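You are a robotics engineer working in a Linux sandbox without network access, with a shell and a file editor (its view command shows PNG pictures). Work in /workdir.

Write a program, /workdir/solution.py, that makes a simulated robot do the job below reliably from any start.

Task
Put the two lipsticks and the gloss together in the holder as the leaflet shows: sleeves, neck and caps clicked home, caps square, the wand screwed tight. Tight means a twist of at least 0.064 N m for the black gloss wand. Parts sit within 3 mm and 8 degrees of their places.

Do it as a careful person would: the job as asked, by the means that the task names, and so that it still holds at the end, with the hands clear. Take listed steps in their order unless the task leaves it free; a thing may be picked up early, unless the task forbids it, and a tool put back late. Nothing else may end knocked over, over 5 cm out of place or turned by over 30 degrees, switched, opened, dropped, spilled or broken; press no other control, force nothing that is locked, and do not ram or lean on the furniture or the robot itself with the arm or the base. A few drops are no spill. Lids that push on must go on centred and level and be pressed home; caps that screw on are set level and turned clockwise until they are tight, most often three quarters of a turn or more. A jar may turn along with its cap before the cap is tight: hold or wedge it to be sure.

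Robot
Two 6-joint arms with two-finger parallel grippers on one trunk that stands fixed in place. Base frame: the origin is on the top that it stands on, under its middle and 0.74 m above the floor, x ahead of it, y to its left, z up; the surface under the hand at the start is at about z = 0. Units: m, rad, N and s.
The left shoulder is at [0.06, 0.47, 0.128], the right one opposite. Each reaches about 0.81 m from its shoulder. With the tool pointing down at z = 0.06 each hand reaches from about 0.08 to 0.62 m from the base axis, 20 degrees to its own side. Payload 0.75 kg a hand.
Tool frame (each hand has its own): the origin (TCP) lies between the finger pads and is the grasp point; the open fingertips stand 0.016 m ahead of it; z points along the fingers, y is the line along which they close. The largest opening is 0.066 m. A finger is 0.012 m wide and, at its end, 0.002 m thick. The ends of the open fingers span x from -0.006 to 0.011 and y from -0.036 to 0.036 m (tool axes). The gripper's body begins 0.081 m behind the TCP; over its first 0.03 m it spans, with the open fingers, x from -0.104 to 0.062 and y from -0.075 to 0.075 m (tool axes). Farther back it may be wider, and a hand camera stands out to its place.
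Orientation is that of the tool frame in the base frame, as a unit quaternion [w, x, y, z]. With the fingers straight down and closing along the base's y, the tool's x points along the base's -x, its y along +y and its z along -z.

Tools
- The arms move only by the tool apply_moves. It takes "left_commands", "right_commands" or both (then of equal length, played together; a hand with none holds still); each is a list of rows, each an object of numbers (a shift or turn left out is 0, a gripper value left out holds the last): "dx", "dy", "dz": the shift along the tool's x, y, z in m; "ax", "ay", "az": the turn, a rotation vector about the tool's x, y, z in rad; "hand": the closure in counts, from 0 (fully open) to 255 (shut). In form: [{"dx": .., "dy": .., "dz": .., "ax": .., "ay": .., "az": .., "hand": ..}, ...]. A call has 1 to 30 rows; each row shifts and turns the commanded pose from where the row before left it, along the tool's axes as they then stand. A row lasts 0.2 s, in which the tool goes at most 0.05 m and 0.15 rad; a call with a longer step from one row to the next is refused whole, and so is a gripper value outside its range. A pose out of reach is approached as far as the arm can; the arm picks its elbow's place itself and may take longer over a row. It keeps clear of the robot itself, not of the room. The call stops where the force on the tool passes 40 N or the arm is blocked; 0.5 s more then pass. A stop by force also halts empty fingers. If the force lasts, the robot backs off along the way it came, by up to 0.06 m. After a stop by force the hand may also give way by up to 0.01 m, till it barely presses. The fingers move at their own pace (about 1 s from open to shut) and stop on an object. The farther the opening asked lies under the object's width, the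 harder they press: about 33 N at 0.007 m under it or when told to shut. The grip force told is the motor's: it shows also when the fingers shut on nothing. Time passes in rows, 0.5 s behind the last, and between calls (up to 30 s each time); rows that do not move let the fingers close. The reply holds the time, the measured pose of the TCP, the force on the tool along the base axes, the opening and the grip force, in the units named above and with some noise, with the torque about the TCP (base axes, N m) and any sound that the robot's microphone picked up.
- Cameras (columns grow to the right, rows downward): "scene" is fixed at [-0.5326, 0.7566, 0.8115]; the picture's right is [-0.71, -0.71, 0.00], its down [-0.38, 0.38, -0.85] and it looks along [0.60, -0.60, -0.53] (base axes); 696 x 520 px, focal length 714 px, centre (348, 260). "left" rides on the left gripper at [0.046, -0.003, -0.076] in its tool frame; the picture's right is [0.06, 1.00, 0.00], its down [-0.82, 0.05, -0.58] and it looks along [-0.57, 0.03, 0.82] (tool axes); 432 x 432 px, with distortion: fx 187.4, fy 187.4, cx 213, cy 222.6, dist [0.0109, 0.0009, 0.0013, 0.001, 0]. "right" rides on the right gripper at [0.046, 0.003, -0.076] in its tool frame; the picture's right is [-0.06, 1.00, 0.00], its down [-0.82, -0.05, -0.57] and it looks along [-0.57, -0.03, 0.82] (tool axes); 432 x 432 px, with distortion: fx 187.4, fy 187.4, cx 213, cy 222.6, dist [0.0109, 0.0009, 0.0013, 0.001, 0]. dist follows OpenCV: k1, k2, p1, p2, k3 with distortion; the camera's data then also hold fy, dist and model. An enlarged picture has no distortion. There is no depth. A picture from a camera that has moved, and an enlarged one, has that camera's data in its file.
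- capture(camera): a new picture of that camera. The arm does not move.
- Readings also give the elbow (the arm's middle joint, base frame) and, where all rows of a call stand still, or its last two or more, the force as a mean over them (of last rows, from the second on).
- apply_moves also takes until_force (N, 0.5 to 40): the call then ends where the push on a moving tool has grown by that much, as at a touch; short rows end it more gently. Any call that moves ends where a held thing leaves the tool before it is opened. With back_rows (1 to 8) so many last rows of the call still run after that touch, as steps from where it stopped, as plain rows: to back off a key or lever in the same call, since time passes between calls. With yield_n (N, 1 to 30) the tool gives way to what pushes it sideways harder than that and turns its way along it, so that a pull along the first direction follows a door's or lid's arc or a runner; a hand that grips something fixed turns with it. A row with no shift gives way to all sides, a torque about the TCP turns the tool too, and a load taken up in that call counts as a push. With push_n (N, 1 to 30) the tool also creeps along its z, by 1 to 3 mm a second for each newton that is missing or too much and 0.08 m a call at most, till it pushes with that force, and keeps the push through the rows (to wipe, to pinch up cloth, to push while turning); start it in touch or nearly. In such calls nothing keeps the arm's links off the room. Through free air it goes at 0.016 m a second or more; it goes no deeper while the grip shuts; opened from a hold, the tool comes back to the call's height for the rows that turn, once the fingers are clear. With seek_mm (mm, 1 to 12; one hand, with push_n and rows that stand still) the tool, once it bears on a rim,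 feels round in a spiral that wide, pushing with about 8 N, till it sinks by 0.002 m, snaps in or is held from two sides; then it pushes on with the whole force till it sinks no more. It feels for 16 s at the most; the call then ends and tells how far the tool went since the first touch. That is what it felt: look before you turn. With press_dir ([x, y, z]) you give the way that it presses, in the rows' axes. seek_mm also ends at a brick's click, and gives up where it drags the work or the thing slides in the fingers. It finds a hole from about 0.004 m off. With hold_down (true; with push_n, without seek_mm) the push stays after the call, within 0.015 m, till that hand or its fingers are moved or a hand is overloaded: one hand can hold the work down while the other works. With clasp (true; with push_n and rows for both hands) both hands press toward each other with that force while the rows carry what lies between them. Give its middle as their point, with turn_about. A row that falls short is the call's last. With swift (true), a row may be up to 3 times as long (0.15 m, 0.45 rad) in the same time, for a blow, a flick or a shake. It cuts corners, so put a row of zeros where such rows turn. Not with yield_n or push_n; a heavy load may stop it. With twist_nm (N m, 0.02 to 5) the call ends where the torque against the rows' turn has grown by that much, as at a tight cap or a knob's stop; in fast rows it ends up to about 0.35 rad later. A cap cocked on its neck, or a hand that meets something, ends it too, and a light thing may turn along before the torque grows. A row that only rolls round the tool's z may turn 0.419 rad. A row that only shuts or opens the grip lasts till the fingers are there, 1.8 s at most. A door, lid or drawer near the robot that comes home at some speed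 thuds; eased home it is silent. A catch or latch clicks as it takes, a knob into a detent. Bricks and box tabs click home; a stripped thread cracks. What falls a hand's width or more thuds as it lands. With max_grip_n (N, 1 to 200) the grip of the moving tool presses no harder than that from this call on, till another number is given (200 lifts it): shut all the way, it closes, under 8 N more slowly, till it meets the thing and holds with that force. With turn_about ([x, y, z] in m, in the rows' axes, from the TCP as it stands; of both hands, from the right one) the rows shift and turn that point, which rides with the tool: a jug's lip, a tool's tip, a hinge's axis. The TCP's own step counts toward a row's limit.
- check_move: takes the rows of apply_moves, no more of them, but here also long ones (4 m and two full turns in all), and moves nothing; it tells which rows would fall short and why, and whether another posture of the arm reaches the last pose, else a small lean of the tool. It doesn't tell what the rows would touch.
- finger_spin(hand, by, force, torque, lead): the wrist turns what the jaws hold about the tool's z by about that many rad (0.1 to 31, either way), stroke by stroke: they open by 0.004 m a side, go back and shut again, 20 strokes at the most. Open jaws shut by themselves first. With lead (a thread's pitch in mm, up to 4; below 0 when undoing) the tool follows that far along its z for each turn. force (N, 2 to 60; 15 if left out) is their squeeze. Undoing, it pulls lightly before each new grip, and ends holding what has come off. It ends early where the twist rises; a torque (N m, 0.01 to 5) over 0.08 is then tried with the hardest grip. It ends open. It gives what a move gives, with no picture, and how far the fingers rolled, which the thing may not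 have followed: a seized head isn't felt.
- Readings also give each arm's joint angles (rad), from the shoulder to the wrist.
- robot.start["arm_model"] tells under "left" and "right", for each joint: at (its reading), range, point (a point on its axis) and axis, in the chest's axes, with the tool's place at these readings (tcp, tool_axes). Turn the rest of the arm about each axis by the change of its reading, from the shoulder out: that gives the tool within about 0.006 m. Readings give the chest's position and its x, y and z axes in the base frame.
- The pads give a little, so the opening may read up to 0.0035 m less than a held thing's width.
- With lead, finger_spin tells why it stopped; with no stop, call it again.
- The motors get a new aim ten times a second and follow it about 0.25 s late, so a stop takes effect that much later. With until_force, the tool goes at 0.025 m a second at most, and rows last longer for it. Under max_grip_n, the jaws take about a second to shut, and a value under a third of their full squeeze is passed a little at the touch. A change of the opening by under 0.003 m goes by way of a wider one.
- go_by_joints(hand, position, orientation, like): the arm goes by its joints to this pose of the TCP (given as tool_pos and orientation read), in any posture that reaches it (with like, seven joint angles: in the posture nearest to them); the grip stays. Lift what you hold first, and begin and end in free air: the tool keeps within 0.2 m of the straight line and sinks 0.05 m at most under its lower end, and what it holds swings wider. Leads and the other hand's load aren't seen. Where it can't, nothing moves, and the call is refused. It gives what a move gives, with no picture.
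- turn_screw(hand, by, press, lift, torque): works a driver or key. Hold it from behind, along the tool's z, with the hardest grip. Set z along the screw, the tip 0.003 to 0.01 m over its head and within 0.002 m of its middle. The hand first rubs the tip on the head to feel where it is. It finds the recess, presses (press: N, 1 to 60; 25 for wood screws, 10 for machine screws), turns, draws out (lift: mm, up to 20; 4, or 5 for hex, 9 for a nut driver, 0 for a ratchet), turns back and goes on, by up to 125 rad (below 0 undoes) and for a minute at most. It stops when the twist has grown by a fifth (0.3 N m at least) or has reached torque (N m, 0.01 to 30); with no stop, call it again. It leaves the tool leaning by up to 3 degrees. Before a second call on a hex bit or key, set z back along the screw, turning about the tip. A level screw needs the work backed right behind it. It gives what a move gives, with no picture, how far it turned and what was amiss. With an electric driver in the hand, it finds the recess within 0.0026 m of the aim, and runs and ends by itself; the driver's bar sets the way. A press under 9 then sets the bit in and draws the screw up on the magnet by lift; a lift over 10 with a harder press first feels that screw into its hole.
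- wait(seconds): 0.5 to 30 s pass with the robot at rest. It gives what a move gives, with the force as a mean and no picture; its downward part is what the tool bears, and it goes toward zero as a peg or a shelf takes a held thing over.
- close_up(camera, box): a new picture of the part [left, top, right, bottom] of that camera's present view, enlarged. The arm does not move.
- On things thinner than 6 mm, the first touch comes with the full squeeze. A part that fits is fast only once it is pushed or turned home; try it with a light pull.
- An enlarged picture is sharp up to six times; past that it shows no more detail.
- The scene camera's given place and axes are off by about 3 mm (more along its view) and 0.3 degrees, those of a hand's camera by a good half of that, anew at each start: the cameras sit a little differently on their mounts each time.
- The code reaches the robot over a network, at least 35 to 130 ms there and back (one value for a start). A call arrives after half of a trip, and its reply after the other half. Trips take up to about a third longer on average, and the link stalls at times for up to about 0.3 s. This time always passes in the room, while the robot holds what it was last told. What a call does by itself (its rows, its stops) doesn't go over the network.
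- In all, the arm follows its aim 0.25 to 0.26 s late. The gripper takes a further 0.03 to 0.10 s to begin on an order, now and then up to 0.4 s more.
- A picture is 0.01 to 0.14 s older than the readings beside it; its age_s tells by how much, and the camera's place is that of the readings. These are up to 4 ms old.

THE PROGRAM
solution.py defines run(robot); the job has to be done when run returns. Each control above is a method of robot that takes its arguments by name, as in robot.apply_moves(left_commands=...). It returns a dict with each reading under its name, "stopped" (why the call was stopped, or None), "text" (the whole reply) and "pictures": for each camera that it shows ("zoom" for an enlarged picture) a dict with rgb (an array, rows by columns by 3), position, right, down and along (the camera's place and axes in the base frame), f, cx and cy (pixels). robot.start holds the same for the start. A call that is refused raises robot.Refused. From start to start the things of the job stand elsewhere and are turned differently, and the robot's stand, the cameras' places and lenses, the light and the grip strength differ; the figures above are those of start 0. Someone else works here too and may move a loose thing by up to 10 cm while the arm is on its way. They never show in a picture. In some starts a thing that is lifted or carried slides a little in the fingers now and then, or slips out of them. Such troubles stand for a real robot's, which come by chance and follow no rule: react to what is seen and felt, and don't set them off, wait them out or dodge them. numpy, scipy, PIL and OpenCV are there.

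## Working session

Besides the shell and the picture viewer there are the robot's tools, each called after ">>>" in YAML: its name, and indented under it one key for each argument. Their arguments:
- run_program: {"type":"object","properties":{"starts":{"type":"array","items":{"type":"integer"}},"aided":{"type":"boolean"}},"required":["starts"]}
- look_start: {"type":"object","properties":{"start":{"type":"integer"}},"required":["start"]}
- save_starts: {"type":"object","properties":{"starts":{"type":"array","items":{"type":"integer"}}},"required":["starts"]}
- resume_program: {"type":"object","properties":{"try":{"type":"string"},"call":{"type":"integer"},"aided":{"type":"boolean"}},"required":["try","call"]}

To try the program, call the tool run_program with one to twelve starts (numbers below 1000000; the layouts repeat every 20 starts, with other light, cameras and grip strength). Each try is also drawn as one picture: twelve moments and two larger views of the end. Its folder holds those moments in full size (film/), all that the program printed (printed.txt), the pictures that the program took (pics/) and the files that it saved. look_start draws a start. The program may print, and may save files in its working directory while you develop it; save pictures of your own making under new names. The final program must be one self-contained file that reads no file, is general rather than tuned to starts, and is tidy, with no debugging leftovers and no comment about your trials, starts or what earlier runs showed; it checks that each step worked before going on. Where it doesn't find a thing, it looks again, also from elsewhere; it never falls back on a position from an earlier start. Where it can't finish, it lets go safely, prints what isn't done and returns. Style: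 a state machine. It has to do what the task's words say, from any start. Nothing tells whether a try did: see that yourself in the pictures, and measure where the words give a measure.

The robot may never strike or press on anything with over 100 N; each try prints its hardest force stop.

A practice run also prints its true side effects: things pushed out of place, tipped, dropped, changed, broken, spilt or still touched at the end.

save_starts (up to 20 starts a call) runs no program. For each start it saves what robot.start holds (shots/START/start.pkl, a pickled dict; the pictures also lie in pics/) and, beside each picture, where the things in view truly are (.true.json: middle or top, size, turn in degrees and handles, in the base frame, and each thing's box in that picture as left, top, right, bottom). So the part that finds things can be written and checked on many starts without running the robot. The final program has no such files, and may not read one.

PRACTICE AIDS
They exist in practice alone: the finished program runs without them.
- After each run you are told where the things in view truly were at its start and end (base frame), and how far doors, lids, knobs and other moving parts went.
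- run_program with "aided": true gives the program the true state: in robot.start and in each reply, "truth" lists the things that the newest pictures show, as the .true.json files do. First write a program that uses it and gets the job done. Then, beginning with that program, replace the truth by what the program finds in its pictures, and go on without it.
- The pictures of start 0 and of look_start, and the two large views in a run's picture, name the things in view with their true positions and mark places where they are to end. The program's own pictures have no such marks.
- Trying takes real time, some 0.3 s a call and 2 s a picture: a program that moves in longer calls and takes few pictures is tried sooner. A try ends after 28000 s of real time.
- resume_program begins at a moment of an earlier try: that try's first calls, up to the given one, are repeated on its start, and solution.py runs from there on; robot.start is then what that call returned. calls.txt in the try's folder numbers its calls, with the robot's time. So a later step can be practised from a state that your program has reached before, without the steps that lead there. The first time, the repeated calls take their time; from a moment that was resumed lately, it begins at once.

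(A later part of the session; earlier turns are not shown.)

```bash
cd /workdir; cat src/z_job.py
```

```text
# ---------------------------------------------------------------------------- the job

SURVEY = (  # the camera's x and y from the board's middle, and its heading, for the left hand
    (-0.14, 0.17, 0), (0.0, 0.17, 0), (-0.05, 0.18, -90), (-0.05, 0.37, -90), (-0.30, 0.19, 0))
WIDER_SURVEY = ((-0.12, 0.35, 0), (0.05, 0.35, 0), (-0.05, 0.25, 90), (-0.17, 0.22, -130))
SURVEY_HEIGHT = 0.3
SURVEY_BOXES = ((0, 0, 228, 228), (204, 0, 432, 228))
LOOKOUT = np.array([0.13, 0.44, 0.19])  # where the left hand waits and watches, from the board's middle
PATIENCE, MOST_STOPS = 14, 4  # for one part: how often a state may come up, and how often a move may be stopped
PLAY = 2.5 * MM  # how far above its seat a part may seem to be
SNUG = 4.5 * MM  # within this of its seat, what holds a part up is its catch
BEARING = 5.5 * MM  # a hand that stays so far behind its aim bears on something
STEP, OVERRUN = 4.5 * MM, 3 * MM  # a step of a careful move, and how far beyond its end it aims
STROKE, THREAD_STROKES = 1.2, 11  # a stroke of the wrist in rad, and how many run the wand down its thread
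THREAD_TRAVEL = 4 * MM
SLEEVE_RIM = 30 * MM  # how far above its seat a cap meets the sleeve
GUIDING_SQUEEZE, RUNNING_SQUEEZE, TIGHTENING_SQUEEZE = 3, 4, 15  # N; a light grip cannot pry the neck out
TIGHT = 0.066  # N m


class Job:
    """The state machine. Each state is a method that returns the next one."""

    def __init__(self, robot):
        self.robot = robot
        self.calibration = Calibration()
        self.sounds = []  # the snaps and pops heard since work on this part began
        self.arms = [Arm(robot, name, self.calibration, self.sounds) for name in ("right", "left")]
        self.scene = Scene(self.calibration, leaflet_parts())
        self.todo = list(self.scene.parts)
        self.arm = self.arms[0]  # the arm at work
        self.move = Move()  # where its hand closes or opens next
        self.hold = None  # the part's pose in the tool frame while it is held
        self.origin = None  # where the held part was taken from
        self.misses = 0  # how often it has not gone in since
        self.strokes = 0  # how many the wand has had
        self.visits = Counter()

    @property
    def part(self):
        return self.todo[0]

    @property
    def clicked(self):
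        return self.sounds[-1:] == ["snap"]

    def run(self):
        state = self.orient
        while state:
            self.visits[state] += 1
            if self.visits[state] > (MOST_STOPS if state == self.recover else PATIENCE):
                state = self.finish
            try:
                state = state()
            except (Stopped, self.robot.Refused) as trouble:
                print(f"Interrupted: {trouble}")
                state = self.let_go if state == self.finish else self.recover
        print(f"Not done: {', '.join(part.name for part in self.todo)}." if self.todo else "The set is together.")

    # ------------------------------------------------------------------------ states

    def orient(self):
        """Finds the board in the first pictures."""
        views = [arm.lens for arm in self.arms]
        for arm in self.arms:
            arm.lens.hide_fingers(arm.mount, arm.opening, 3 * MM)
        self.calibration.place_board(find_board([*views, View(self.robot.start["pictures"]["scene"])]))
        for arm in self.arms:
            arm.place_view(arm.lens)
        self.scene.leaflet = self.calibration.board @ flat_pose(BOARD_SLAB[1][0] + 15 * MM, 0, 0)
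        self.use(self.arms[1])
        return self.survey

    def survey(self):
        """Photographs the table from above and finds all parts that are not yet home."""
        wide = self.part.pose is None and self.visits[self.survey] % 2 == 0
        whole, enlarged = [], []
        for arm in sorted(self.arms, key=lambda arm: arm is not self.arm):
            self.use(arm)
            for x, y, heading in SURVEY + WIDER_SURVEY * wide:
                R = tool_axes(arm.side * heading * DEG, 10 * DEG)
                eye = carry(self.calibration.board, (x, arm.side * y, SURVEY_HEIGHT))
                self.travel(pose(eye - R @ arm.mount[:3, 3], R), FULL_OPENING)
                whole.append(arm.photograph(self.bodies()))
                enlarged += [arm.photograph(self.bodies(), box) for box in SURVEY_BOXES]
        board = self.calibration.board
        for view in whole + enlarged:
            view.pose = board @ inverse(view.board) @ view.pose
        self.scene.find_leaflet(whole + enlarged)
        for part in self.todo:
            part.put(None)
        wand, stand = self.todo[-1], board @ WAND_STAND
        score, T = in_socket(wand, stand, facing(enlarged, stand[:3, 3] + wand.solid.length * UP))
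        if score > LEAST_LIKENESS[wand.colour]:
            wand.put(T, stand)
        lost = [part for part in self.todo if part.pose is None]
        low, high = ((-0.12, -0.52), (0.68, 0.52)) if wide else board[:2, 3] + ((-0.32, -0.42), (0.24, 0.42))
        search = Search(self.scene, enlarged, low, high, [part.colour for part in lost])
        search.map_clutter()
        search.locate(lost)
        return self.choose

    def choose(self):
        """Plans the next grasp, once it is known where the next part is and which way round."""
        if not self.todo:
            return self.finish
        if self.part.pose is None:
            return self.survey
        if self.part.rival is not None and self.visits[self.inspect] < 4:
            return self.inspect
        if self.part.solid is WAND and self.scene.in_seat(self.part, self.part.pose):
            return self.screw
        self.move = Planner(self.scene, self.arms, self.part).pick()
        return self.approach if self.move.arm else self.survey

    def inspect(self):
        """Looks at one end of the part from near."""
        part = self.part
        end = (part.pose, part.rival)[self.visits[self.inspect] % 2][:3, 2] * (1, 1, 0)
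        side = unit(end + 0.2 * unit((0, np.sign(part.middle[1]), 0) - part.middle * (1, 0, 0)))
        move = viewpoint(self.scene, self.arms, part, unit(side + 0.7 * UP))
        if move.arm:
            self.use(move.arm)
            self.travel(move.tool)
            before, view = part.pose, self.look(part.hull)
            if not refind(self.scene, part, [view]):
                return self.survey
            view.pose = shifted(view.pose, carry(before, part.solid.middle) - part.middle)
            place_part(self.scene, part, before, [view, *part.views])
        return self.choose

    def approach(self):
        """Brings the open hand over the part and aims it by a fresh look."""
        part, move = self.part, self.move
        self.use(move.arm)
        self.travel(move.hover, move.opening)
        before, view = part.pose, self.look(part.hull)
        if not refind(self.scene, part, [view]):
            move.arm.failures.append(move.arm.joints(move.tool))
            return self.survey
        if part.socket is None and reversed_in(self.scene, part, view):
            return self.choose
        move.tool = spun_like(part.solid, part.pose, before) @ inverse(before) @ move.tool
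        return self.grasp

    def grasp(self):
        """Closes on the part, checks the width between the pads and lifts."""
        arm, part = self.arm, self.part
        if not self.reach_down():
            return self.withdraw
        hold = squared(part.solid, inverse(arm.tool) @ part.pose)
        arm.set_opening(0)
        if not grips(arm, part.solid, hold):
            return self.withdraw
        socket, rise = part.socket, (self.scene.floor(part.hull) - part.hull[:, 2]).max() + HOVER
        self.hold, self.origin, self.misses = hold, part.pose, 0
        part.put(None)
        if socket is None:
            arm.move(backed_off(arm.tool, rise))
        elif distance(socket, self.scene.seat(part)) < PLAY:
            return self.insert
        else:
            self.draw_out(rise)
        return self.bring

    def bring(self):
        """Takes the part over its seat or over a free spot, and looks at how it lies in the hand."""
        arm, part = self.arm, self.part
        reluctance = 3 * DETOUR * (self.misses > 1 and part.solid is not WAND)
        move, seating = Planner(self.scene, self.arms, part).place(arm, self.hold, reluctance)
        if not move.arm:
            move = Move(0, arm, self.origin @ inverse(self.hold), self.move.opening, HOVER)
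        self.move, planned = move, self.hold
        self.travel(move.hover)
        points = np.vstack([carry(arm.tool @ planned, part.solid.hull), carry(move.tool @ planned, part.depth * UP)])
        views = [self.look(points), self.watch(points)]
        if arm.empty:
            return self.recover
        self.hold = seen_hold(part, planned, arm, views)
        if distance(self.hold, planned) > 6 * MM or angle_between(self.hold[:3, 2], planned[:3, 2]) > 6 * DEG:
            return self.bring
        move.tool = move.tool @ planned @ inverse(self.hold)
        return self.insert if seating else self.set_down

    def set_down(self):
        """Stands or lays the part on the free spot, to take it anew from there."""
        self.line_up(0)
        self.lower(-OVERRUN)
        self.part.put(self.scene.rested(self.part.solid, (self.move.tool @ self.hold)[None])[0])
        self.part.detours += 1
        if self.misses:
            self.part.certainty = 0
        self.release()
        return self.choose

    def insert(self):
        """Lowers the part into its seat."""
        part = self.part
        seat = spun_like(part.solid, self.scene.seat(part), self.arm.tool @ self.hold)
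        self.move.tool, self.move.rise = seat @ inverse(self.hold), part.depth + HOVER * 2 / 3
        self.line_up(part.depth)
        if part.solid is WAND:
            return self.feed if self.lower(part.depth / 2) else self.lift_off
        if part.solid is CAP and self.lower(SLEEVE_RIM + STEP):
            self.line_up(SLEEVE_RIM)
        self.lower(-OVERRUN)
        if self.height > SNUG and not self.clicked:
            self.arm.feel_for_hole(-UP)
        if self.height > SNUG and not self.clicked:
            return self.lift_off
        return self.press if part.solid in CLICKING else self.check

    def feed(self):
        """Lets the wand the rest of the way down, in a grip so light that the neck guides it."""
        self.arm.set_opening(0, GUIDING_SQUEEZE)
        self.lower(MM)
        return self.check

    def press(self):
        """Presses the part home, harder and harder till it clicks or slips aside."""
        for _ in range(6):
            if self.clicked:
                break
            if np.linalg.norm(self.offset[:2]) > 3 * MM:
                return self.lift_off
            self.arm.press((self.arm.tool @ self.hold)[:3, 3], 4)
        return self.check

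    def lift_off(self):
        """Lifts a part that has not gone in, to aim it anew."""
        self.misses += 1
        self.arm.rest()
        self.draw_out(self.move.rise - self.height)
        return self.bring

    def check(self):
        """Lets go of the part and looks whether it stands in its seat."""
        part = self.part
        seat = spun_like(part.solid, self.scene.seat(part), self.arm.tool @ self.hold)
        part.put(seat, seat)
        self.release()
        seen = self.sees_seated()
        if self.clicked:
            part.put(seat, seat)
        elif not seen:
            return self.survey
        elif part.solid in CLICKING or part.pose[2, 3] > seat[2, 3] + PLAY:
            return self.choose
        return self.screw if part.solid is WAND else self.advance

    def screw(self):
        """Runs the wand down its thread, and goes on till it resists with the twist that counts as tight."""
        self.move = screwing_grasp(self.scene, self.arms, self.part)
        if not self.move.arm:
            return self.survey
        self.use(self.move.arm)
        self.travel(self.move.hover, self.move.opening)
        self.look(self.part.hull)
        if not self.reach_down():
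            return self.withdraw
        for _ in range(max(THREAD_STROKES - self.strokes, 2)):
            self.stroke(RUNNING_SQUEEZE, 1.5 * MM)
        self.stroke(TIGHTENING_SQUEEZE, 0.8 * MM)
        resists = not self.stroke(TIGHTENING_SQUEEZE, 0.8 * MM, twist_nm=TIGHT)
        self.stroke(TIGHTENING_SQUEEZE, 0.8 * MM)
        self.arm.move(self.move.hover)
        if self.sounds[-1:] == ["pop"]:
            print("The wiper neck has come loose.")
            return self.finish
        if not self.sees_seated():
            return self.survey
        sunk = (self.part.socket - self.part.pose)[2, 3] > THREAD_TRAVEL / 2
        return self.advance if resists and sunk else self.screw

    def advance(self):
        """Goes on to the next part."""
        self.todo.pop(0)
        for record in (self.visits, self.sounds, *(arm.failures for arm in self.arms)):
            record.clear()
        return self.choose

    def withdraw(self):
        """Backs off from a grasp that went wrong."""
        self.arm.failures.append(self.arm.joints(self.move.tool))
        self.arm.rest()
        self.arm.set_opening(self.move.opening)
        self.arm.move(self.move.hover)
        return self.survey if self.visits[self.withdraw] % 3 == 0 else self.choose

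    def recover(self):
        """Gets clear after a stop, with the part if it is still in the hand."""
        arm = self.arm
        arm.read(self.robot.wait(seconds=1))
        arm.anchor()
        if self.hold is not None and self.scene.in_seat(self.part, arm.tool @ self.hold):
            return self.check
        if self.move.arm is arm:
            arm.failures.append(arm.joints(self.move.tool))
        if self.hold is not None and not arm.empty:
            self.draw_out(self.part.depth + HOVER)
            return self.bring
        self.hold = None
        arm.set_opening(max(arm.opening, self.move.opening))
        arm.move(backed_off(arm.tool, 2 * HOVER))
        return self.survey

    def finish(self):
        """Puts back what the hand holds and takes the hands away."""
        if self.hold is not None:
            self.move = Move(0, self.arm, self.origin @ inverse(self.hold), self.move.opening, 4 * HOVER)
            self.travel(self.move.hover)
            self.line_up(0)
            self.lower(-OVERRUN)
            self.release()
        self.park()

    def let_go(self):
        """Opens the hand where it stands, since it can get no farther."""
        if self.hold is not None:
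            self.arm.command([{"hand": 0}])

    # ------------------------------------------------------------------------ steps that the states share

    def bodies(self):
        held = [] if self.hold is None else [carry(self.arm.tool @ self.hold, self.part.solid.hull)]
        return held + [part.hull for part in self.scene.others()]

    def look(self, points):
        """An enlarged view of some points from the hand at work, once a whole view has placed that hand."""
        self.arm.photograph(self.bodies())
        return self.arm.zoom_at(points, self.bodies(), 60)

    def watch(self, points):
        """An enlarged view of some points from the hand that waits, less what stands before them."""
        watcher, hand = self.arms[self.arm is self.arms[0]], hand_bodies(self.arm)
        view = watcher.zoom_at(points, self.bodies() + hand)
        eye = view.pose[:2, 3]
        reach = np.linalg.norm(points[:, :2] - eye, axis=1).min() - 10 * MM
        nearer = [part.hull for part in self.scene.others(self.part) if np.linalg.norm(part.middle[:2] - eye) < reach]
        view.hide(hand + nearer, 2)
        return view

    def sees_seated(self):
        """Measures the part's pose in its seat with both hands' cameras; false if it is not there."""
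        return refind(self.scene, self.part, [self.look(self.part.hull), self.watch(self.part.hull)])

    def travel(self, goal, opening=None):
        """Takes the hand at work to a pose; it changes to a given opening only once it has risen clear."""
        arm = self.arm
        load = () if self.hold is None else carry(self.hold, self.part.solid.hull)
        rise, onward = route(self.scene, arm, goal, opening or arm.opening, load)
        if opening and abs(opening - arm.opening) > MM:
            arm.follow(rise, learn=False)
            arm.set_opening(opening)
            rise = ()
        arm.follow([*rise, *onward])

    def park(self):
        """Takes the hand at work aside, to where its camera sees the holder."""
        place = carry(self.calibration.board, LOOKOUT * (1, self.arm.side, 1))
        x, y, _ = self.calibration.holder[:3, 3] - place
        self.travel(pose(place, tool_axes(np.arctan2(y, x), 10 * DEG)))
        self.arm.photograph(self.bodies())

    def use(self, arm):
        """Makes an arm the one at work, after the other has made way."""
        if arm is not self.arm:
            self.park()
            self.arm = arm

    def reach_down(self):
        """Goes from above to the planned pose with the fingers open; false if something is in the way."""
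        arm, goal = self.arm, self.move.tool
        arm.settle(self.move.hover, 1.2 * MM, FINGER_TIP, height=0.5, tries=2)
        arm.move(goal, step=8 * MM)
        if arm.miss(goal, PAD) < BEARING:
            arm.settle(goal, MM, PAD)
        return arm.miss(goal, PAD) < 3 * MM

    @property
    def offset(self):
        """Where the held part is, from its planned place."""
        return ((self.arm.tool - self.move.tool) @ self.hold)[:3, 3]

    @property
    def height(self):
        return self.offset[2]

    def line_up(self, depth):
        """Brings the held part exactly over its planned place, a little higher than it has to go down."""
        goal = shifted(self.move.tool, min(depth + 4 * MM, self.height + 7 * MM) * UP)
        self.arm.move(goal, step=8 * MM)
        self.arm.settle(goal, 0.7 * MM, self.hold[:3, 3], height=0.25, tries=5)

    def lower(self, height):
        """Lowers the held part in small steps to a height over its planned place; false if it clicks or bears before."""
        for level in np.arange(height, self.height - STEP / 2, STEP)[::-1]:
            self.arm.follow([self.arm.joints(shifted(self.move.tool, level * UP))], learn=False)
            if self.height - level > BEARING or self.clicked:
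                return False
        return True

    def draw_out(self, rise):
        """Lifts the held part in small steps, feeling for the way out where it catches."""
        arm, start = self.arm, self.arm.tool
        for level in np.arange(STEP, rise + STEP, STEP):
            if level > (arm.tool - start)[2, 3]:
                arm.follow([arm.joints(shifted(start, level * UP))], learn=False)
            if level > (arm.tool - start)[2, 3] + BEARING:
                arm.feel_for_hole(UP)

    def release(self):
        arm = self.arm
        arm.rest()
        arm.set_opening(self.move.opening)
        rise = carry(arm.tool @ self.hold, self.part.solid.hull)[:, 2].max() + HOVER - carry(arm.tool, FINGER_TIP)[2]
        self.hold = None
        arm.move(backed_off(arm.tool, rise))

    def stroke(self, squeeze, tolerance, **limit):
        """Centres the hand on the wand and turns it by one stroke of the wrist; false if the limit ends that."""
        arm, goal = self.arm, self.move.tool
        arm.settle(goal, tolerance, PAD, height=0.4, tries=5)
        arm.rest()
        arm.set_opening(0, squeeze)
        if not grips(arm, WAND, inverse(goal) @ self.part.pose):
            raise Stopped("the wand is not between the pads")
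        whole = arm.roll(STROKE, 6 if limit else 4, **limit)
        arm.set_opening(self.move.opening)
        arm.roll(arm.linkage.sense * (arm.joints(goal) - arm.q)[5], 4)
        self.strokes += 1
        return whole


def run(robot):
    Job(robot).run()
```

```bash
cd /workdir; cat src/e_arm.py src/f_scene.py
```

```text
# ---------------------------------------------------------------------------- arms

SAG = np.array([0, 0.2, 0.1, 0.5, 0.25, 0]) * DEG  # per N m of the arm's weight
FRICTION = np.array([0.16, 0.42, 0.38, 0.12, 0.21, 0.12]) * DEG
LOAD_FRICTION = np.array([0, 0.105, 0, 0, 0, 0]) * DEG  # per N m
STIFFNESS = np.array([55, 265, 227, 10.4, 37, 10.4])  # N m per rad
FINE = 0.12 * DEG  # a joint is not driven against its friction for less
SCATTER = 0.25 * DEG  # of where a joint comes to rest
PICTURE_SIZE = 432


class Stopped(Exception):
    """The robot ended a move early."""


def row_of(step):
    return dict(zip(("dx", "dy", "dz", "ax", "ay", "az"), step.tolist()))


class Arm:
    """One arm, steered in true poses, with its joints' sag and friction allowed for."""

    def __init__(self, robot, name, calibration, sounds):
        self.robot, self.name, self.calibration, self.sounds = robot, name, calibration, sounds
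        model = robot.start["arm_model"][name]
        chest = np.array(robot.start["chest position"])
        self.linkage = Linkage(np.round(chest, 3) + model["point"][1])
        self.side = np.sign(self.linkage.shoulder[1])
        u, _, vt = np.linalg.svd(np.array(model["tool_axes"]).T)
        self.lens = View(robot.start["pictures"][name])
        self.mount = inverse(pose(chest + model["tcp"], u @ vt)) @ self.lens.pose
        self.trim = np.eye(4)  # what the last picture showed beyond the calibration
        self.failures = []  # joint angles at which a move went wrong
        self.read(robot.start)
        self.anchor()

    def read(self, reply):
        w, *xyz = reply[f"{self.name}_orientation"]
        self.q = self.linkage.joints(pose(reply[f"{self.name}_tool_pos"], Rotation.from_quat([*xyz, w]).as_matrix()))
        self.opening = reply[f"{self.name}_width"]
        self.sounds += re.findall(r"snap|pop", str(reply.get("heard", "")))

    def anchor(self):
        """Takes note that the robot now holds the arm where it is."""
        self.aim = self.q - self.rest_band(self.q)[0]

    @property
    def tool(self):
        return self.trim @ self.calibration.true_tool(self, self.q, self.calibration.errors(self))

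    @property
    def empty(self):
        return self.opening < 2 * MM

    @property
    def offsets(self):
        return self.calibration.errors(self)[:6]

    @property
    def camera_in_tool(self):
        return nudged(self.mount, self.calibration.errors(self)[10:])

    def joints(self, T):
        """The readings at which the tool truly has that pose."""
        q = self.linkage.joints(inverse(self.trim) @ T) - self.offsets
        q[1:5] -= self.calibration.errors(self)[6:10] * (self.linkage.weight(q)[1:5] - USUAL_LOAD)
        return q

    def rest_band(self, q):
        """The middle and half width of the range, off their aim, in which the joints come to rest."""
        load = self.linkage.weight(q)
        return SAG * load, FRICTION + LOAD_FRICTION * np.abs(load)

    def rows_to(self, aim):
        """The rows that take the commanded pose to that of these joint angles."""
        for count in itertools.count(int(np.abs(aim - self.aim).max() / 0.145) + 1):
            poses = self.linkage.tool(np.linspace(self.aim, aim, count + 1))
            steps = inverse(poses[:-1]) @ poses[1:]
            steps = np.c_[steps[:, :3, 3], turn_vector(steps[:, :3, :3])]
            if (np.linalg.norm(steps.reshape(-1, 2, 3), axis=2) < (0.049, 0.148)).all():
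                self.aim = aim
                return [row_of(step) for step in steps]

    def command(self, rows, **options):
        reply = self.robot.apply_moves(**{f"{self.name}_commands": rows}, **options)
        self.read(reply)
        return reply

    def send(self, rows, **options):
        for k in range(0, len(rows), 30):
            reply = self.command(rows[k:k + 30], **options)
            if reply["stopped"] or "out of reach" in reply["text"]:
                self.anchor()
                raise Stopped(reply["stopped"] or "a pose is out of reach")

    def follow(self, path, learn=True):
        """Runs through a list of joint readings, and learns from where it ends."""
        rows, last, expected, lean = [], self.q, self.q, 0
        for q in path:
            sag, friction = self.rest_band(q)
            lean = np.clip(lean + (q - last) / FINE, -1, 1)
            aim = q - sag + friction * lean
            expected = np.clip(expected, aim + sag - friction, aim + sag + friction)
            rows += self.rows_to(aim)
            last = q
        self.send(rows)
        if learn:
            miss = self.q - expected
            self.aim = self.aim + miss - 0.65 * miss.clip(-SCATTER, SCATTER)

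    def move(self, goal, step=0.012):
        """Goes to a pose in a straight line, easing in and out."""
        start = self.tool
        swing = np.linalg.norm(turn_vector(start[:3, :3].T @ goal[:3, :3]))
        count = int(1.5 * max(distance(start, goal) / step, swing / 0.12)) + 1
        shares = (1 - np.cos(np.linspace(0, np.pi, count + 1)[1:])) / 2
        self.follow([self.joints(between(start, goal, share)) for share in shares])

    def eased(self, path, step=0.04):
        """Joint readings along a path, one for each row, easing in and out."""
        path = np.array(path)
        shifts = np.linalg.norm(np.diff(self.linkage.tool(path)[:, :3, 3], axis=0), axis=1)
        rows = np.r_[0, np.maximum(shifts / step, np.abs(np.diff(path, axis=0)).max(1) / 0.12).cumsum()]
        shares = np.linspace(0, 1, int(np.ceil(1.25 * rows[-1])) + 1)[1:]
        shares -= np.sin(2 * np.pi * shares) / (8 * np.pi)
        return np.stack([np.interp(shares * rows[-1], rows, column) for column in path.T], 1)

    def miss(self, goal, point, height=1.0):
        """How far a point of the hand, or one a finger's length from it, is off; that share of its height counts."""
        shift = (carry(self.tool, point) - carry(goal, point)) * (1, 1, height)
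        return max(np.linalg.norm(shift), 0.05 * np.linalg.norm(turn_vector(goal[:3, :3].T @ self.tool[:3, :3])))

    def settle(self, goal, tolerance, point, height=1.0, tries=3):
        """Corrects the pose in free air till a point of the hand is that near to its place."""
        for _ in range(tries):
            if self.miss(goal, point, height) > tolerance:
                self.follow([self.joints(goal)])

    def press(self, point, force):
        """Adds a downward force at a point of the hand, without shifting the hand sideways."""
        self.send(self.rows_to(self.aim + self.linkage.torques(self.q, point, -force * UP) / STIFFNESS))

    def rest(self):
        """Takes the drive off the joints, so that they do not creep on."""
        self.follow([self.q], learn=False)

    def feel_for_hole(self, way):
        """Feels round on the rim that the held part bears on, and pushes it that way where it passes."""
        way = way @ self.tool[:3, :3]
        if not self.command([{"dz": 0}] * 5, push_n=12, seek_mm=3, press_dir=way.tolist())["stopped"]:
            self.command([row_of(2 * MM * way)] * 5, until_force=1)  # only a stop takes the push off
        self.anchor()

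    def roll(self, angle, count, **options):
        """Turns the wrist alone, clockwise, in so many rows; false if a twist given as an option ends that."""
        self.aim = self.aim + self.linkage.sense * angle * np.eye(6)[5]
        try:
            self.send([{"az": angle / count}] * count, **options)
        except Stopped as stop:
            if "torque grew" not in str(stop):
                raise
            return False
        return True

    def set_opening(self, opening, force=200):
        self.send([{"hand": int(round(255 * np.clip(1 - opening / FULL_OPENING, 0, 1)))}], max_grip_n=force)

    def photograph(self, bodies, box=(0, 0, PICTURE_SIZE, PICTURE_SIZE)):
        """A view from the hand's camera, placed by the board where the bodies don't hide it."""
        view = View(self.robot.close_up(camera=self.name, box=[int(b) for b in box])["pictures"]["zoom"])
        return self.place_view(view, bodies)

    def place_view(self, view, bodies=()):
        q = self.linkage.joints(view.pose @ inverse(self.mount))
        view.agreement = self.calibration.update(self, view, q, bodies)
        view.board = self.calibration.board
        self.trim = view.pose @ inverse(self.calibration.true_tool(self, q, self.calibration.errors(self)) @ self.camera_in_tool)
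        return view

    def zoom_at(self, points, bodies, least=36):
        """An enlarged view of some points, of at least so many pixels round them."""
        pixels = self.lens.pixels(carry(inverse(self.tool @ self.camera_in_tool), points))
        half = int(np.clip(np.ptp(pixels, axis=0).max() / 2 + least / 3, least, 120))
        middle = ((pixels.min(0) + pixels.max(0)) // 2).clip(half, PICTURE_SIZE - half)
        return self.photograph(bodies, (*(middle - half), *(middle + half)))


# ---------------------------------------------------------------------------- the scene

CELL = 3 * MM
POSTS = [(0, 0, 0.052, 0.11), (0, 0, 0.025, 0.6),  # the robot's trunk and shoulders: x, y, radius and height
         *((0.06, y, radius, height) for y in (0.47, -0.47) for radius, height in ((0.105, 0.01), (0.072, 0.2)))]
KEEP_OUT = [(0.06, y, 0.11, 0.2) for y in (0.47, -0.47)]  # the room that the robot keeps free round its shoulders
CLUTTER_HEIGHT = 35 * MM
COLOURLESS = ("plain", "black")
SEATS = {  # in mm: the height of a part's foot in its seat, and how far it goes down to get there
    CASE: (18, 12), TUBE: (18, 12), SLEEVE: (24, 18), BULLET: (52, 20), CAP: (42, 46), NECK: (76, 8), WAND: (38, 60)}
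CLICKING = (SLEEVE, CAP, NECK)
WAND_STAND = pose(np.array([80, -215, 16]) * MM)


@dataclass(eq=False)
class Part:
    name: str
    solid: Solid
    colour: str
    pocket: int  # counted from the holder's middle toward its left
    pose: np.ndarray = None  # of its foot, None while it is held or lost
    views: list = field(default_factory=list)  # those that show it at this pose
    rival: np.ndarray = None  # a pose with the ends changed over that the views allow as well
    certainty: float = 0.0  # by how much the views spoke for this way round
    socket: np.ndarray = None  # the pose of the socket that it stands in, if any
    detours: int = 0  # how often it has been put down on its way

    @property
    def middle(self):
        return carry(self.pose, self.solid.middle)

    @property
    def hull(self):
        return carry(self.pose, self.solid.hull)

    @property
    def depth(self):
        """How far it goes into or over what is under it."""
        return SEATS[self.solid][1] * MM

    @property
    def sunk(self):
        """How much of it its socket hides."""
        return {CAP: 0, WAND: WAND.sections[-1, 0]}.get(self.solid, self.depth)

    def put(self, T, socket=None):
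        self.pose, self.views, self.rival, self.socket = T, [], None, socket


def leaflet_parts():
    """The parts, in the leaflet's order."""
    return [Part("garnet case", CASE, "garnet", 1), Part("petal case", CASE, "petal", 0),
            Part("gloss tube", TUBE, "coral", -1),
            Part("gold sleeve", SLEEVE, "gold", 1), Part("silver sleeve", SLEEVE, "plain", 0),
            Part("garnet bullet", BULLET, "garnet", 1), Part("petal bullet", BULLET, "petal", 0),
            Part("garnet cap", CAP, "garnet", 1), Part("petal cap", CAP, "petal", 0),
            Part("wiper neck", NECK, "plain", -1), Part("gloss wand", WAND, "black", -1)]


def box_clearance(box, points):
    T, half = box
    gap = np.abs(carry(inverse(T), points)) - half
    return np.linalg.norm(np.maximum(gap, 0), axis=-1) + np.minimum(gap.max(-1), 0)


def post_clearance(points, posts=POSTS):
    return np.min([np.maximum(np.hypot(points[..., 0] - x, points[..., 1] - y) - radius, points[..., 2] - height)
                   for x, y, radius, height in posts], 0)


class Scene:
    """The fixed things on the table and the parts' last known places."""

    def __init__(self, calibration, parts):
        self.calibration, self.parts = calibration, parts
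        self.leaflet = None
        self.clutter = np.zeros(2), np.ones((1, 1))

    @property
    def blocks(self):
        board, holder = self.calibration.board, self.calibration.holder
        return [(board @ T, half) for T, half in [BOARD_SLAB, *BOARD_BLOCKS]] + [(holder @ HOLDER_BLOCK[0], HOLDER_BLOCK[1])]

    def floor(self, points, inset=0.0):
        """The height of the table, the board or a block under points that lie at least so far inside its edge."""
        x, y = points[..., 0].copy(), points[..., 1].copy()
        level = np.zeros(x.shape)
        for T, half in self.blocks:
            wide, long = (np.abs(a * x + b * y + c) < size - inset for (a, b, _, c), size in zip(inverse(T), half[:2]))
            level[wide & long] = 2 * half[2]
        return level

    def leaflet_clearance(self, points):
        x, y, z = np.moveaxis(carry(inverse(self.leaflet), points), -1, 0)
        before = (LEAFLET_LEAN * z - x) / np.hypot(1, LEAFLET_LEAN)
        return np.maximum(np.maximum(before, np.abs(y) - LEAFLET_WIDTH / 2), z - LEAFLET_HEIGHT)

    def clutter_gap(self, points):
        """How far points lie, seen from above, from the large things beside the board."""
        corner, gaps = self.clutter
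        return sample(gaps, (points[..., 1::-1] - corner[::-1]) / CELL)

    def others(self, part=None):
        return [other for other in self.parts if other is not part and other.pose is not None]

    def clearance(self, points, skip=None, floor=True):
        """How far points lie from all things but the skipped part; the clutter is soft and never quite in the way."""
        gaps = [self.leaflet_clearance(points), post_clearance(points, POSTS + KEEP_OUT)]
        gaps += [box_clearance(box, points) for box in self.blocks[not floor:]] + [points[..., 2]] * floor
        gaps += [part.solid.clearance(carry(inverse(part.pose), points)) for part in self.others(skip)]
        gaps += [np.maximum(self.clutter_gap(points), points[..., 2] - CLUTTER_HEIGHT).clip(2 * MM)]
        return np.min(gaps, 0)

    def seat(self, part):
        return self.calibration.holder @ pose((0, part.pocket * POCKET_PITCH * MM, SEATS[part.solid][0] * MM))

    def in_seat(self, part, T):
        """Whether the part, at that pose, is at least half way into its seat."""
        return distance(T, self.seat(part)) < part.depth / 2

    def vacant(self, part, T):
        """Whether the part can have that pose without lying in another thing."""
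        core = carry(T, part.solid.core)
        return min(self.leaflet_clearance(core).min(), post_clearance(core * (1, 1, 0)).min()) > 0 and all(
            other.solid.clearance(carry(inverse(other.pose), core)).min() > 0
            and part.solid.clearance(carry(inverse(T) @ other.pose, other.solid.core)).min() > 0
            for other in self.others(part))

    def lookalikes(self, view, colour):
        """The pixels of fixed things that share a part's colour."""
        mask = np.zeros(view.hidden.shape, np.uint8)
        view.cover(mask, carry(self.leaflet, [z * LEAFLET_SLOPE + (0, y, 0) for z in np.linspace(0, LEAFLET_HEIGHT, 6)
                                              for y in np.linspace(-0.5, 0.5, 9) * LEAFLET_WIDTH]))
        for x, y, radius, height in POSTS if colour in COLOURLESS else []:
            view.cover(mask, np.vstack([radius * compass(12) + (x, y, z) for z in (0, min(height, 0.12))]))
        labels = self.calibration.holder @ HOLDER_LABELS[0], HOLDER_LABELS[1]
        for T, half in self.blocks[1:] if colour == "plain" else [labels]:
            view.cover(mask, carry(T, BOX_CORNERS * half))
        return cv2.dilate(mask, np.ones((5, 5), np.uint8))

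    def rested(self, solid, poses):
        """The poses moved up or down till the solid lies on what is under it."""
        points = carry_each(poses, solid.hull)
        poses = poses.copy()
        poses[:, 2, 3] += (self.floor(points, 2.5 * MM) - points[..., 2]).max(1)
        return poses

    def find_leaflet(self, views):
        """Places the leaflet by the border between its paper and the table."""
        board = self.calibration.board
        border = LEAFLET.rows[:, :3]
        inward = 3 * MM * np.where(LEAFLET.rows[:, 3:4] == 0, LEAFLET_SLOPE, -np.sign(border) * (0, 1, 0))

        def contrast(place):
            T = board @ flat_pose(*place)
            total = 0
            for view in views:
                inside, outside = view.project(carry(T, [border + inward, border - inward]))
                paper = sample(view.tint("plain"), inside) * sample(view.tint("ground"), outside)
                total += (paper * view.shows(inside)).sum()
            return total

        place = (0.15, 0, 0)
        for xs, ys, yaws in ((np.arange(-0.03, 0.12, 0.003), [0], np.arange(-6, 7, 1.5) * DEG),
                             ([0], np.arange(-0.2, 0.2, 0.004), [0])):
            along = about_z(place[2])[:2, :2]
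            place = max((place + np.r_[along @ (x, y), yaw] for x in xs for y in ys for yaw in yaws), key=contrast)
        start = board @ flat_pose(*place)
        x, _, _ = adjust(lambda poses, reach: [Match(v, LEAFLET, T, reach) for v, T in zip(views, poses)],
                         lambda x: [inverse(v.pose) @ start @ flat_pose(*x) for v in views],
                         np.zeros(3), about_zero(5 * MM, 5 * MM, 2 * DEG), (6, 4, 3))
        self.leaflet = start @ flat_pose(*x)
```

```bash
cd /workdir; cat src/h_planning.py
```

```text
# ---------------------------------------------------------------------------- planning

PAD = np.array([3.6, 0, 13]) * MM
GRIP_HEIGHTS = {CASE: (18, 15, 12), TUBE: (55, 45, 33, 20), SLEEVE: (41, 34, 24, 14), BULLET: (25.5, 22, 16, 10),
                CAP: (40, 36, 25, 14), NECK: (18.5, 10), WAND: (73, 71)}  # mm: from the top end, then from the side
END_TILTS = np.arange(-30, 31, 10) * DEG
SIDE_TILTS = np.outer((1, -1), (35, 45, 55, 65, 75, 90, 105, 115, 125, 135, 145)).ravel() * DEG
HEADINGS = np.arange(0, 360, 15) * DEG
FINGER_GAPS = {6 * MM: 0, 3 * MM: 0.5}  # room beside a part, and what speaks against it
DETOUR = 4  # the cost of putting a part down on the way
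HOVER = 18 * MM
TRAVEL_LEVEL = 90 * MM
SCREW_HEIGHT, SCREW_BITE = 90 * MM, 0.6 * MM  # the TCP on the wand, and the wand's axis from it toward the pads' middle
BODY_SLABS = [  # two opposite corners of each, in mm
    ((-30, -75, -68), (33, 75, -68)), ((-30, -75, -95), (33, 75, -95)), ((33, -22, -68), (62, 22, -84)),
    ((-45, -24, -100), (-103, 24, -93)), ((-112, -24, -110), (-95, 24, -150)), ((62, -22, -111), (30, 22, -140)),
    ((-32, -32, -170), (32, 32, -170)), ((-32, -32, -220), (32, 32, -220))]


def outline_points(corners, step):
    """Points along a closed polygon, at most that far apart."""
    return np.vstack([np.linspace(a, b, int(np.linalg.norm(b - a) / step) + 1, endpoint=False)
                      for a, b in zip(corners, np.roll(corners, 1, 0))])


def hand_points(opening, step=9 * MM):
    """Points all over the hand, in the tool frame."""
    finger = np.vstack([outline_points(finger_section(back, opening), step * (1 + back / 60))
                        for back in (0, 5, 11, 19, 29, 42, 58, 74)])
    body = [outline_points(np.array([a, (a[0], b[1], a[2]), b, (b[0], a[1], b[2])]) * MM, 2 * step) for a, b in BODY_SLABS]
    return np.vstack([finger, finger * (1, -1, 1), *body])


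HAND_HULL = hand_points(20 * MM, step=1)


def hand_bodies(arm):
    """The corners of an arm's two fingers and of its gripper's body."""
    finger = np.vstack([finger_section(back, arm.opening) for back in (0, 52, 74)])
    return [carry(arm.tool, points) for points in (finger, finger * (1, -1, 1), HAND_HULL[HAND_HULL[:, 2] < -60 * MM])]


def hold_at(height, tilt, shift=0.0):
    """A part's pose in the tool frame when the pads have it at that height on its axis."""
    R = tool_axes(0, tilt)
    return inverse(pose((shift, 0, height) - R @ PAD, R))


def holds(solid):
    """The ways to hold a solid, each after what speaks against it."""
    end, *sides = np.array(GRIP_HEIGHTS[solid]) * MM
    found = [(0.0, hold_at(end, tilt)) for tilt in END_TILTS]
    bites = {5 * MM: 0.2, (-2 if solid.square else 2.5) * MM: 1.0}
    for (k, height), tilt, bite in itertools.product(enumerate(sides), SIDE_TILTS, bites):
        centred = 3 * MM * abs(np.sin(tilt)) + 5 * MM * abs(np.cos(tilt))
        found.append((0.2 * k + bites[bite], hold_at(height, tilt, np.sign(tilt) * (bite - centred))))
    return found


def held_width(solid, hold):
    height = carry(inverse(hold), PAD)[2]
    bottoms, tops, widths = solid.sections.T
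    return widths[(bottoms < height + 2.5 * MM) & (tops > height - 2.5 * MM)].max(initial=widths.min())


def grips(arm, solid, hold):
    """Whether the width between the pads is that of the solid, held so."""
    return -3.5 * MM < arm.opening - held_width(solid, hold) < MM


def unspun(hold):
    """The hold with the part turned about its axis till its y lies along the tool's."""
    return hold @ pose(R=about_z(np.arctan2(-hold[1, 0], hold[1, 1])))


def spun_like(solid, T, model):
    """The pose turned about the solid's axis toward the model, as far as the solid's symmetry allows."""
    M = T[:3, :3].T @ model[:3, :3]
    spin = np.arctan2(M[1, 0] - M[0, 1], M[0, 0] + M[1, 1])
    return T @ pose(R=about_z(spin - solid.square * wrapped(spin, np.pi / 2)))


def squared(solid, hold):
    """The hold once the pads have centred the part and laid it flat between them."""
    pinch = carry(inverse(hold), PAD)[2] * UP
    axis = unit(hold[:3, 2] * (1, 0, 1))
    flat = pose(R=np.stack([np.cross((0, 1, 0), axis), (0, 1, 0), axis], 1))
    R = spun_like(solid, flat, hold)[:3, :3]
    return pose(carry(hold, pinch) * (1, 0, 1) - R @ pinch, R)


def backed_off(tools, rise):
    """Poses that much higher, reached without moving along the line on which the fingers close."""
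    way = UP - tools[..., 2:3, 1] * tools[..., :3, 1]
    return pose(tools[..., :3, 3] + np.asarray(rise)[..., None] * way / np.maximum(way[..., 2:], 0.3), tools[..., :3, :3])


def strain(arm, tools):
    """What each pose asks of the arm; infinite beyond its joints' ranges, under the table and by the other arm."""
    q = arm.linkage.joints(tools)
    room = np.minimum(q - JOINT_LOW, JOINT_HIGH - q)
    cost = (np.clip(1 - room / 0.3, 0, None) ** 2).sum(1) + 0.4 * q[:, 3] ** 2 + 0.03 * q[:, 5] ** 2
    cost += sum(DETOUR * np.exp(-((q - failed) ** 2).sum(1) / 0.3) for failed in arm.failures)
    lowest = (tools[:, 2, :3] @ HAND_HULL.T).min(1) + tools[:, 2, 3]
    across = -arm.side * (tools[:, 1, 3:] - tools[:, 1, 2:3] * (0, HAND_LENGTH))
    return np.where((room.min(1) > 0.08) & (lowest > 0) & (across.max(1) < 0.2), cost, np.inf)


@dataclass
class Move:
    """A pose at which a hand closes, opens or looks."""
    cost: float = np.inf
    arm: Arm = None
    tool: np.ndarray = None
    opening: float = FULL_OPENING
    rise: float = 0.0  # how far above it the hand arrives

    @property
    def hover(self):
        return backed_off(self.tool, self.rise)


class Choice:
    """Poses that would serve one purpose, with what they cost before the things around them are counted."""

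    def __init__(self, arm, tools, costs, opening, rises=0.0):
        self.arm, self.tools, self.opening = arm, tools, opening
        self.rises = np.broadcast_to(rises, len(tools))
        self.costs = costs + strain(arm, tools)
        usable = np.isfinite(self.costs)
        self.costs[usable] += 0.5 * strain(arm, backed_off(tools[usable], self.rises[usable]))
        self.least = self.costs.min()

    def best(self, scene, limit=np.inf, skip=None):
        points = hand_points(self.opening)
        wanted = np.clip(4.8 * MM - 0.11 * points[:, 2], 0, 12 * MM)
        order, move = np.argsort(self.costs), Move()
        for batch in np.array_split(order, len(order) // 24 + 1):
            batch = batch[self.costs[batch] < min(limit, move.cost)]
            if not len(batch):
                break
            room = np.min([scene.clearance(carry_each(backed_off(self.tools[batch], rise), points), skip) / wanted
                           for rise in (0, HOVER)], (0, 2))
            elbows, wrists, _, _ = self.arm.linkage.links(self.arm.linkage.joints(self.tools[batch]))
            room = np.minimum(room, (post_clearance(np.linspace(elbows, wrists, 12)).min(0) - 20 * MM) / (15 * MM))
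            costs = np.where(room > 0.15, self.costs[batch] + 4 * np.clip(1 - room, 0, None) ** 2, np.inf)
            if costs.min() < move.cost:
                k = batch[costs.argmin()]
                move = Move(costs.min(), self.arm, self.tools[k], self.opening, self.rises[k])
        return move


def cheapest(moves):
    return min(moves, key=lambda move: move.cost, default=Move())


class Planner:
    """Finds how one part gets nearer to its seat: straight in, or stood up or laid down on a free spot first."""

    def __init__(self, scene, arms, part):
        self.scene, self.arms, self.part = scene, arms, part
        self.yaws = np.arange(0, 360, 90 if part.solid.square else 10) * DEG
        self.seats = scene.seat(part) @ pose(R=about_z(self.yaws))
        self.stops, self.stop_costs = self.stopovers()

    def free_spots(self):
        """The roomiest level place in each patch of the work area, and its room."""
        x, y = np.meshgrid(np.arange(-20, 12) * 0.01, np.arange(-36, 36) * 0.01, indexing="ij")
        places = carry(self.scene.calibration.board, np.stack([x, y, 0 * x], -1))
        places = places.reshape(4, 8, 8, 9, 3).transpose(0, 2, 1, 3, 4).reshape(32, 72, 3)
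        places[..., 2] = self.scene.floor(places)
        reach = self.part.solid.length / 2 + 8 * MM
        level = np.ptp(self.scene.floor(places[:, :, None] + reach * compass(8)), axis=2) < MM
        room = level * self.scene.clearance(places + 12 * MM * UP, self.part, floor=False)
        best = np.arange(32), room.argmax(1)
        roomy = room[best] > reach + 10 * MM
        return places[best][roomy], room[best][roomy]

    def stopovers(self):
        """The poses in which the part can be left on the way, and what the rest of the way then costs."""
        solid = self.part.solid
        spots, room = self.free_spots()
        drawbacks = 2 * (25 * MM / room) ** 2 + (np.linalg.norm(spots - self.seats[0, :3, 3], axis=1) / 0.3) ** 2
        end = hold_at(GRIP_HEIGHTS[solid][0] * MM, 0)
        stops, costs = [], []
        for tilt in (0, solid.rests[2], -solid.rests[2])[solid is WAND:]:
            turns = np.tile(about_z(HEADINGS) @ about_y(tilt), (len(spots), 1, 1))
            poses = self.scene.rested(solid, pose(np.repeat(spots, len(HEADINGS), 0) - turns @ solid.middle, turns))
            if tilt:
                grips = [pose(R=about_z(yaw)) @ inverse(hold_at(GRIP_HEIGHTS[solid][1] * MM, lean * DEG))
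                         for yaw in (0, np.pi) for lean in (55, -35)]
                onward = np.min([strain(arm, poses @ grip) for arm in self.arms for grip in grips], 0).clip(0, DETOUR)
                onward += DETOUR * (1.25 + self.part.detours)
            else:
                onward = np.min([Choice(arm, self.seats @ inverse(end), 0, 0, self.seat_rise).least
                                 + strain(arm, backed_off(poses @ pose(R=about_z(yaw)) @ inverse(end), 2 * HOVER))
                                 for arm in self.arms for yaw in np.arange(4) * np.pi / 2], 0).clip(0, 1.5 * DETOUR)
            stops.append(poses)
            costs.append(DETOUR + onward + np.repeat(drawbacks, len(HEADINGS)))
        return np.vstack(stops), np.concatenate(costs)

    @property
    def seat_rise(self):
        return self.part.depth + HOVER * 2 / 3

    def placings(self, arm, hold):
        """The choice of seating a part that is held so, and that of putting it down."""
        opening = held_width(self.part.solid, hold) + 8 * MM
        grip = inverse(unspun(hold))
        lean = np.arccos(np.clip(-hold[2, 2], -1, 1))
        spare = carry(grip, finger_section(0, 0))[:, 2].min() - self.part.sunk
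        cost = (lean / (20 * DEG)) ** 2 if spare > (MM if self.part.solid in CLICKING else -3.5 * MM) else np.inf
        tools = self.seats @ grip
        hidden = tools[:, 1, 0] ** 2  # the waiting hand looks along y, and should see a swing between the pads
        return (Choice(arm, tools, cost + 0.4 * hidden, opening, self.seat_rise),
                Choice(arm, self.stops @ grip, self.stop_costs, opening, HOVER))

    def pickings(self, arm, hold, cost):
        """The choices of closing on the part where it lies so as to hold it so."""
        solid = self.part.solid
        top = self.part.hull[:, 2].max()
        for (gap, tightness), skew in itertools.product(FINGER_GAPS.items(), (0, 12, 24) if solid.square else (0,)):
            yaws = np.r_[self.yaws + skew * DEG, self.yaws - skew * DEG] if skew else self.yaws
            tools = self.part.pose @ pose(R=about_z(yaws)) @ inverse(hold)
            opening = held_width(solid, hold) * (np.cos(skew * DEG) + np.sin(skew * DEG)) + 2 * gap
            tips = carry_each(tools, np.vstack([finger_section(0, opening) * (1, side, 1) for side in (1, -1)]))
            costs = cost + tightness + (skew / 12) ** 2 + 4 * tools[:, 2, 1] ** 2
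            yield Choice(arm, tools, costs, opening, top + HOVER - tips[..., 2].min(1))

    def pick(self):
        """The grasp that begins the cheapest way on."""
        options = []
        for arm, (cost, hold) in itertools.product(self.arms, holds(self.part.solid)):
            pickings = [choice for choice in self.pickings(arm, hold, cost) if np.isfinite(choice.least)]
            if pickings:
                placings = self.placings(arm, hold)
                options.append((min(c.least for c in pickings), min(c.least for c in placings), pickings, placings))
        best, lowest = Move(), np.inf
        for pick_bound, place_bound, pickings, placings in sorted(options, key=lambda option: option[0] + option[1]):
            if pick_bound + place_bound >= lowest:
                break
            move = cheapest(choice.best(self.scene, lowest - place_bound) for choice in pickings)
            if move.cost + place_bound < lowest:
                onward = cheapest(choice.best(self.scene, lowest - move.cost, self.part) for choice in placings)
                if move.cost + onward.cost < lowest:
                    best, lowest = move, move.cost + onward.cost
        return best

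    def place(self, arm, hold, reluctance):
        """Where to take a part that is held so, and whether that is its seat."""
        seating, stop = (choice.best(self.scene, skip=self.part) for choice in self.placings(arm, hold))
        seating.cost += reluctance
        return cheapest((seating, stop)), seating.cost < stop.cost


def screwing_grasp(scene, arms, part):
    """A grasp from straight above, with the wrist's axis near the seat's and room for the wrist to roll."""
    tools = pose(carry(scene.seat(part), SCREW_HEIGHT * UP), tool_axes(HEADINGS)) @ pose((-SCREW_BITE, 0, 0))
    return cheapest(Choice(arm, tools, (arm.linkage.sense * arm.linkage.joints(tools)[:, 5] + 0.6) ** 2,
                           part.solid.width + 24 * MM, 2 * HOVER).best(scene) for arm in arms)


def viewpoint(scene, arms, part, side):
    """A pose from which a hand's camera sees a part from near and from about that side."""
    heading, tilt, reach = (a.ravel() for a in np.meshgrid(HEADINGS, np.arange(-40, 61, 10) * DEG, (0.12, 0.15, 0.19)))
    turns = tool_axes(heading, tilt)
    sight = -turns[:, :, 2]
    rays = part.middle + sight[:, None] * np.arange(0.015, 0.12, 0.005)[:, None]
    costs = (np.arccos(np.clip(sight @ side, -1, 1)) / (25 * DEG)) ** 2 + reach / 0.04
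    costs += 4 * (scene.clearance(rays, part).min(1) < 3 * MM)
    return cheapest(Choice(arm, pose(part.middle + reach[:, None] * sight - turns @ arm.mount[:3, 3], turns),
                           costs, arm.opening).best(scene) for arm in arms)


def stretch(scene, arm, start, end, points):
    """Joint readings from start to end, raised at the shoulder till the points pass clear; and the least room."""
    raising = np.array([0, -1.0, 0, 0, 0, 0])
    lifts = np.arange(0, 0.7, 0.035)
    straight = np.linspace(start, end, int(np.abs((end - start) * (3, 3, 2, 1, 1, 0.7)).max() / 0.15) + 2)
    tools = arm.linkage.tool(straight[:, None] + lifts[:, None] * raising + arm.offsets)
    swept = carry_each(tools.reshape(-1, 4, 4), points)
    room = np.minimum(scene.clearance(swept) - 15 * MM, swept[..., 2] - TRAVEL_LEVEL).min(1).reshape(len(straight), -1)
    needed = ndimage.maximum_filter1d(np.minimum(room, 0).argmax(1), 3)
    needed = np.minimum(np.maximum.accumulate(needed), np.maximum.accumulate(needed[::-1])[::-1])
    return straight + lifts[needed, None] * raising, room[np.arange(len(straight)), needed].min()


def route(scene, arm, goal, opening, load):
    """Joint readings that take the hand and its load up, and those that take it across and down to a pose."""
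    points = np.vstack([hand_points(arm.opening, 30 * MM), hand_points(opening, 30 * MM), np.reshape(load, (-1, 3))])
    end, ready = arm.joints(goal), arm.joints(pose((0.27, 0.4 * arm.linkage.shoulder[1], 0.16), tool_axes(0)))
    across, room = stretch(scene, arm, arm.q, end, points)
    if room < -8 * MM:
        legs, rooms = zip(stretch(scene, arm, arm.q, ready, points), stretch(scene, arm, ready, end, points))
        across = np.vstack(legs) if min(rooms) > room else across
    return arm.eased([arm.q, across[0]]), np.vstack([arm.eased(across), arm.eased([across[-1], end])])
```

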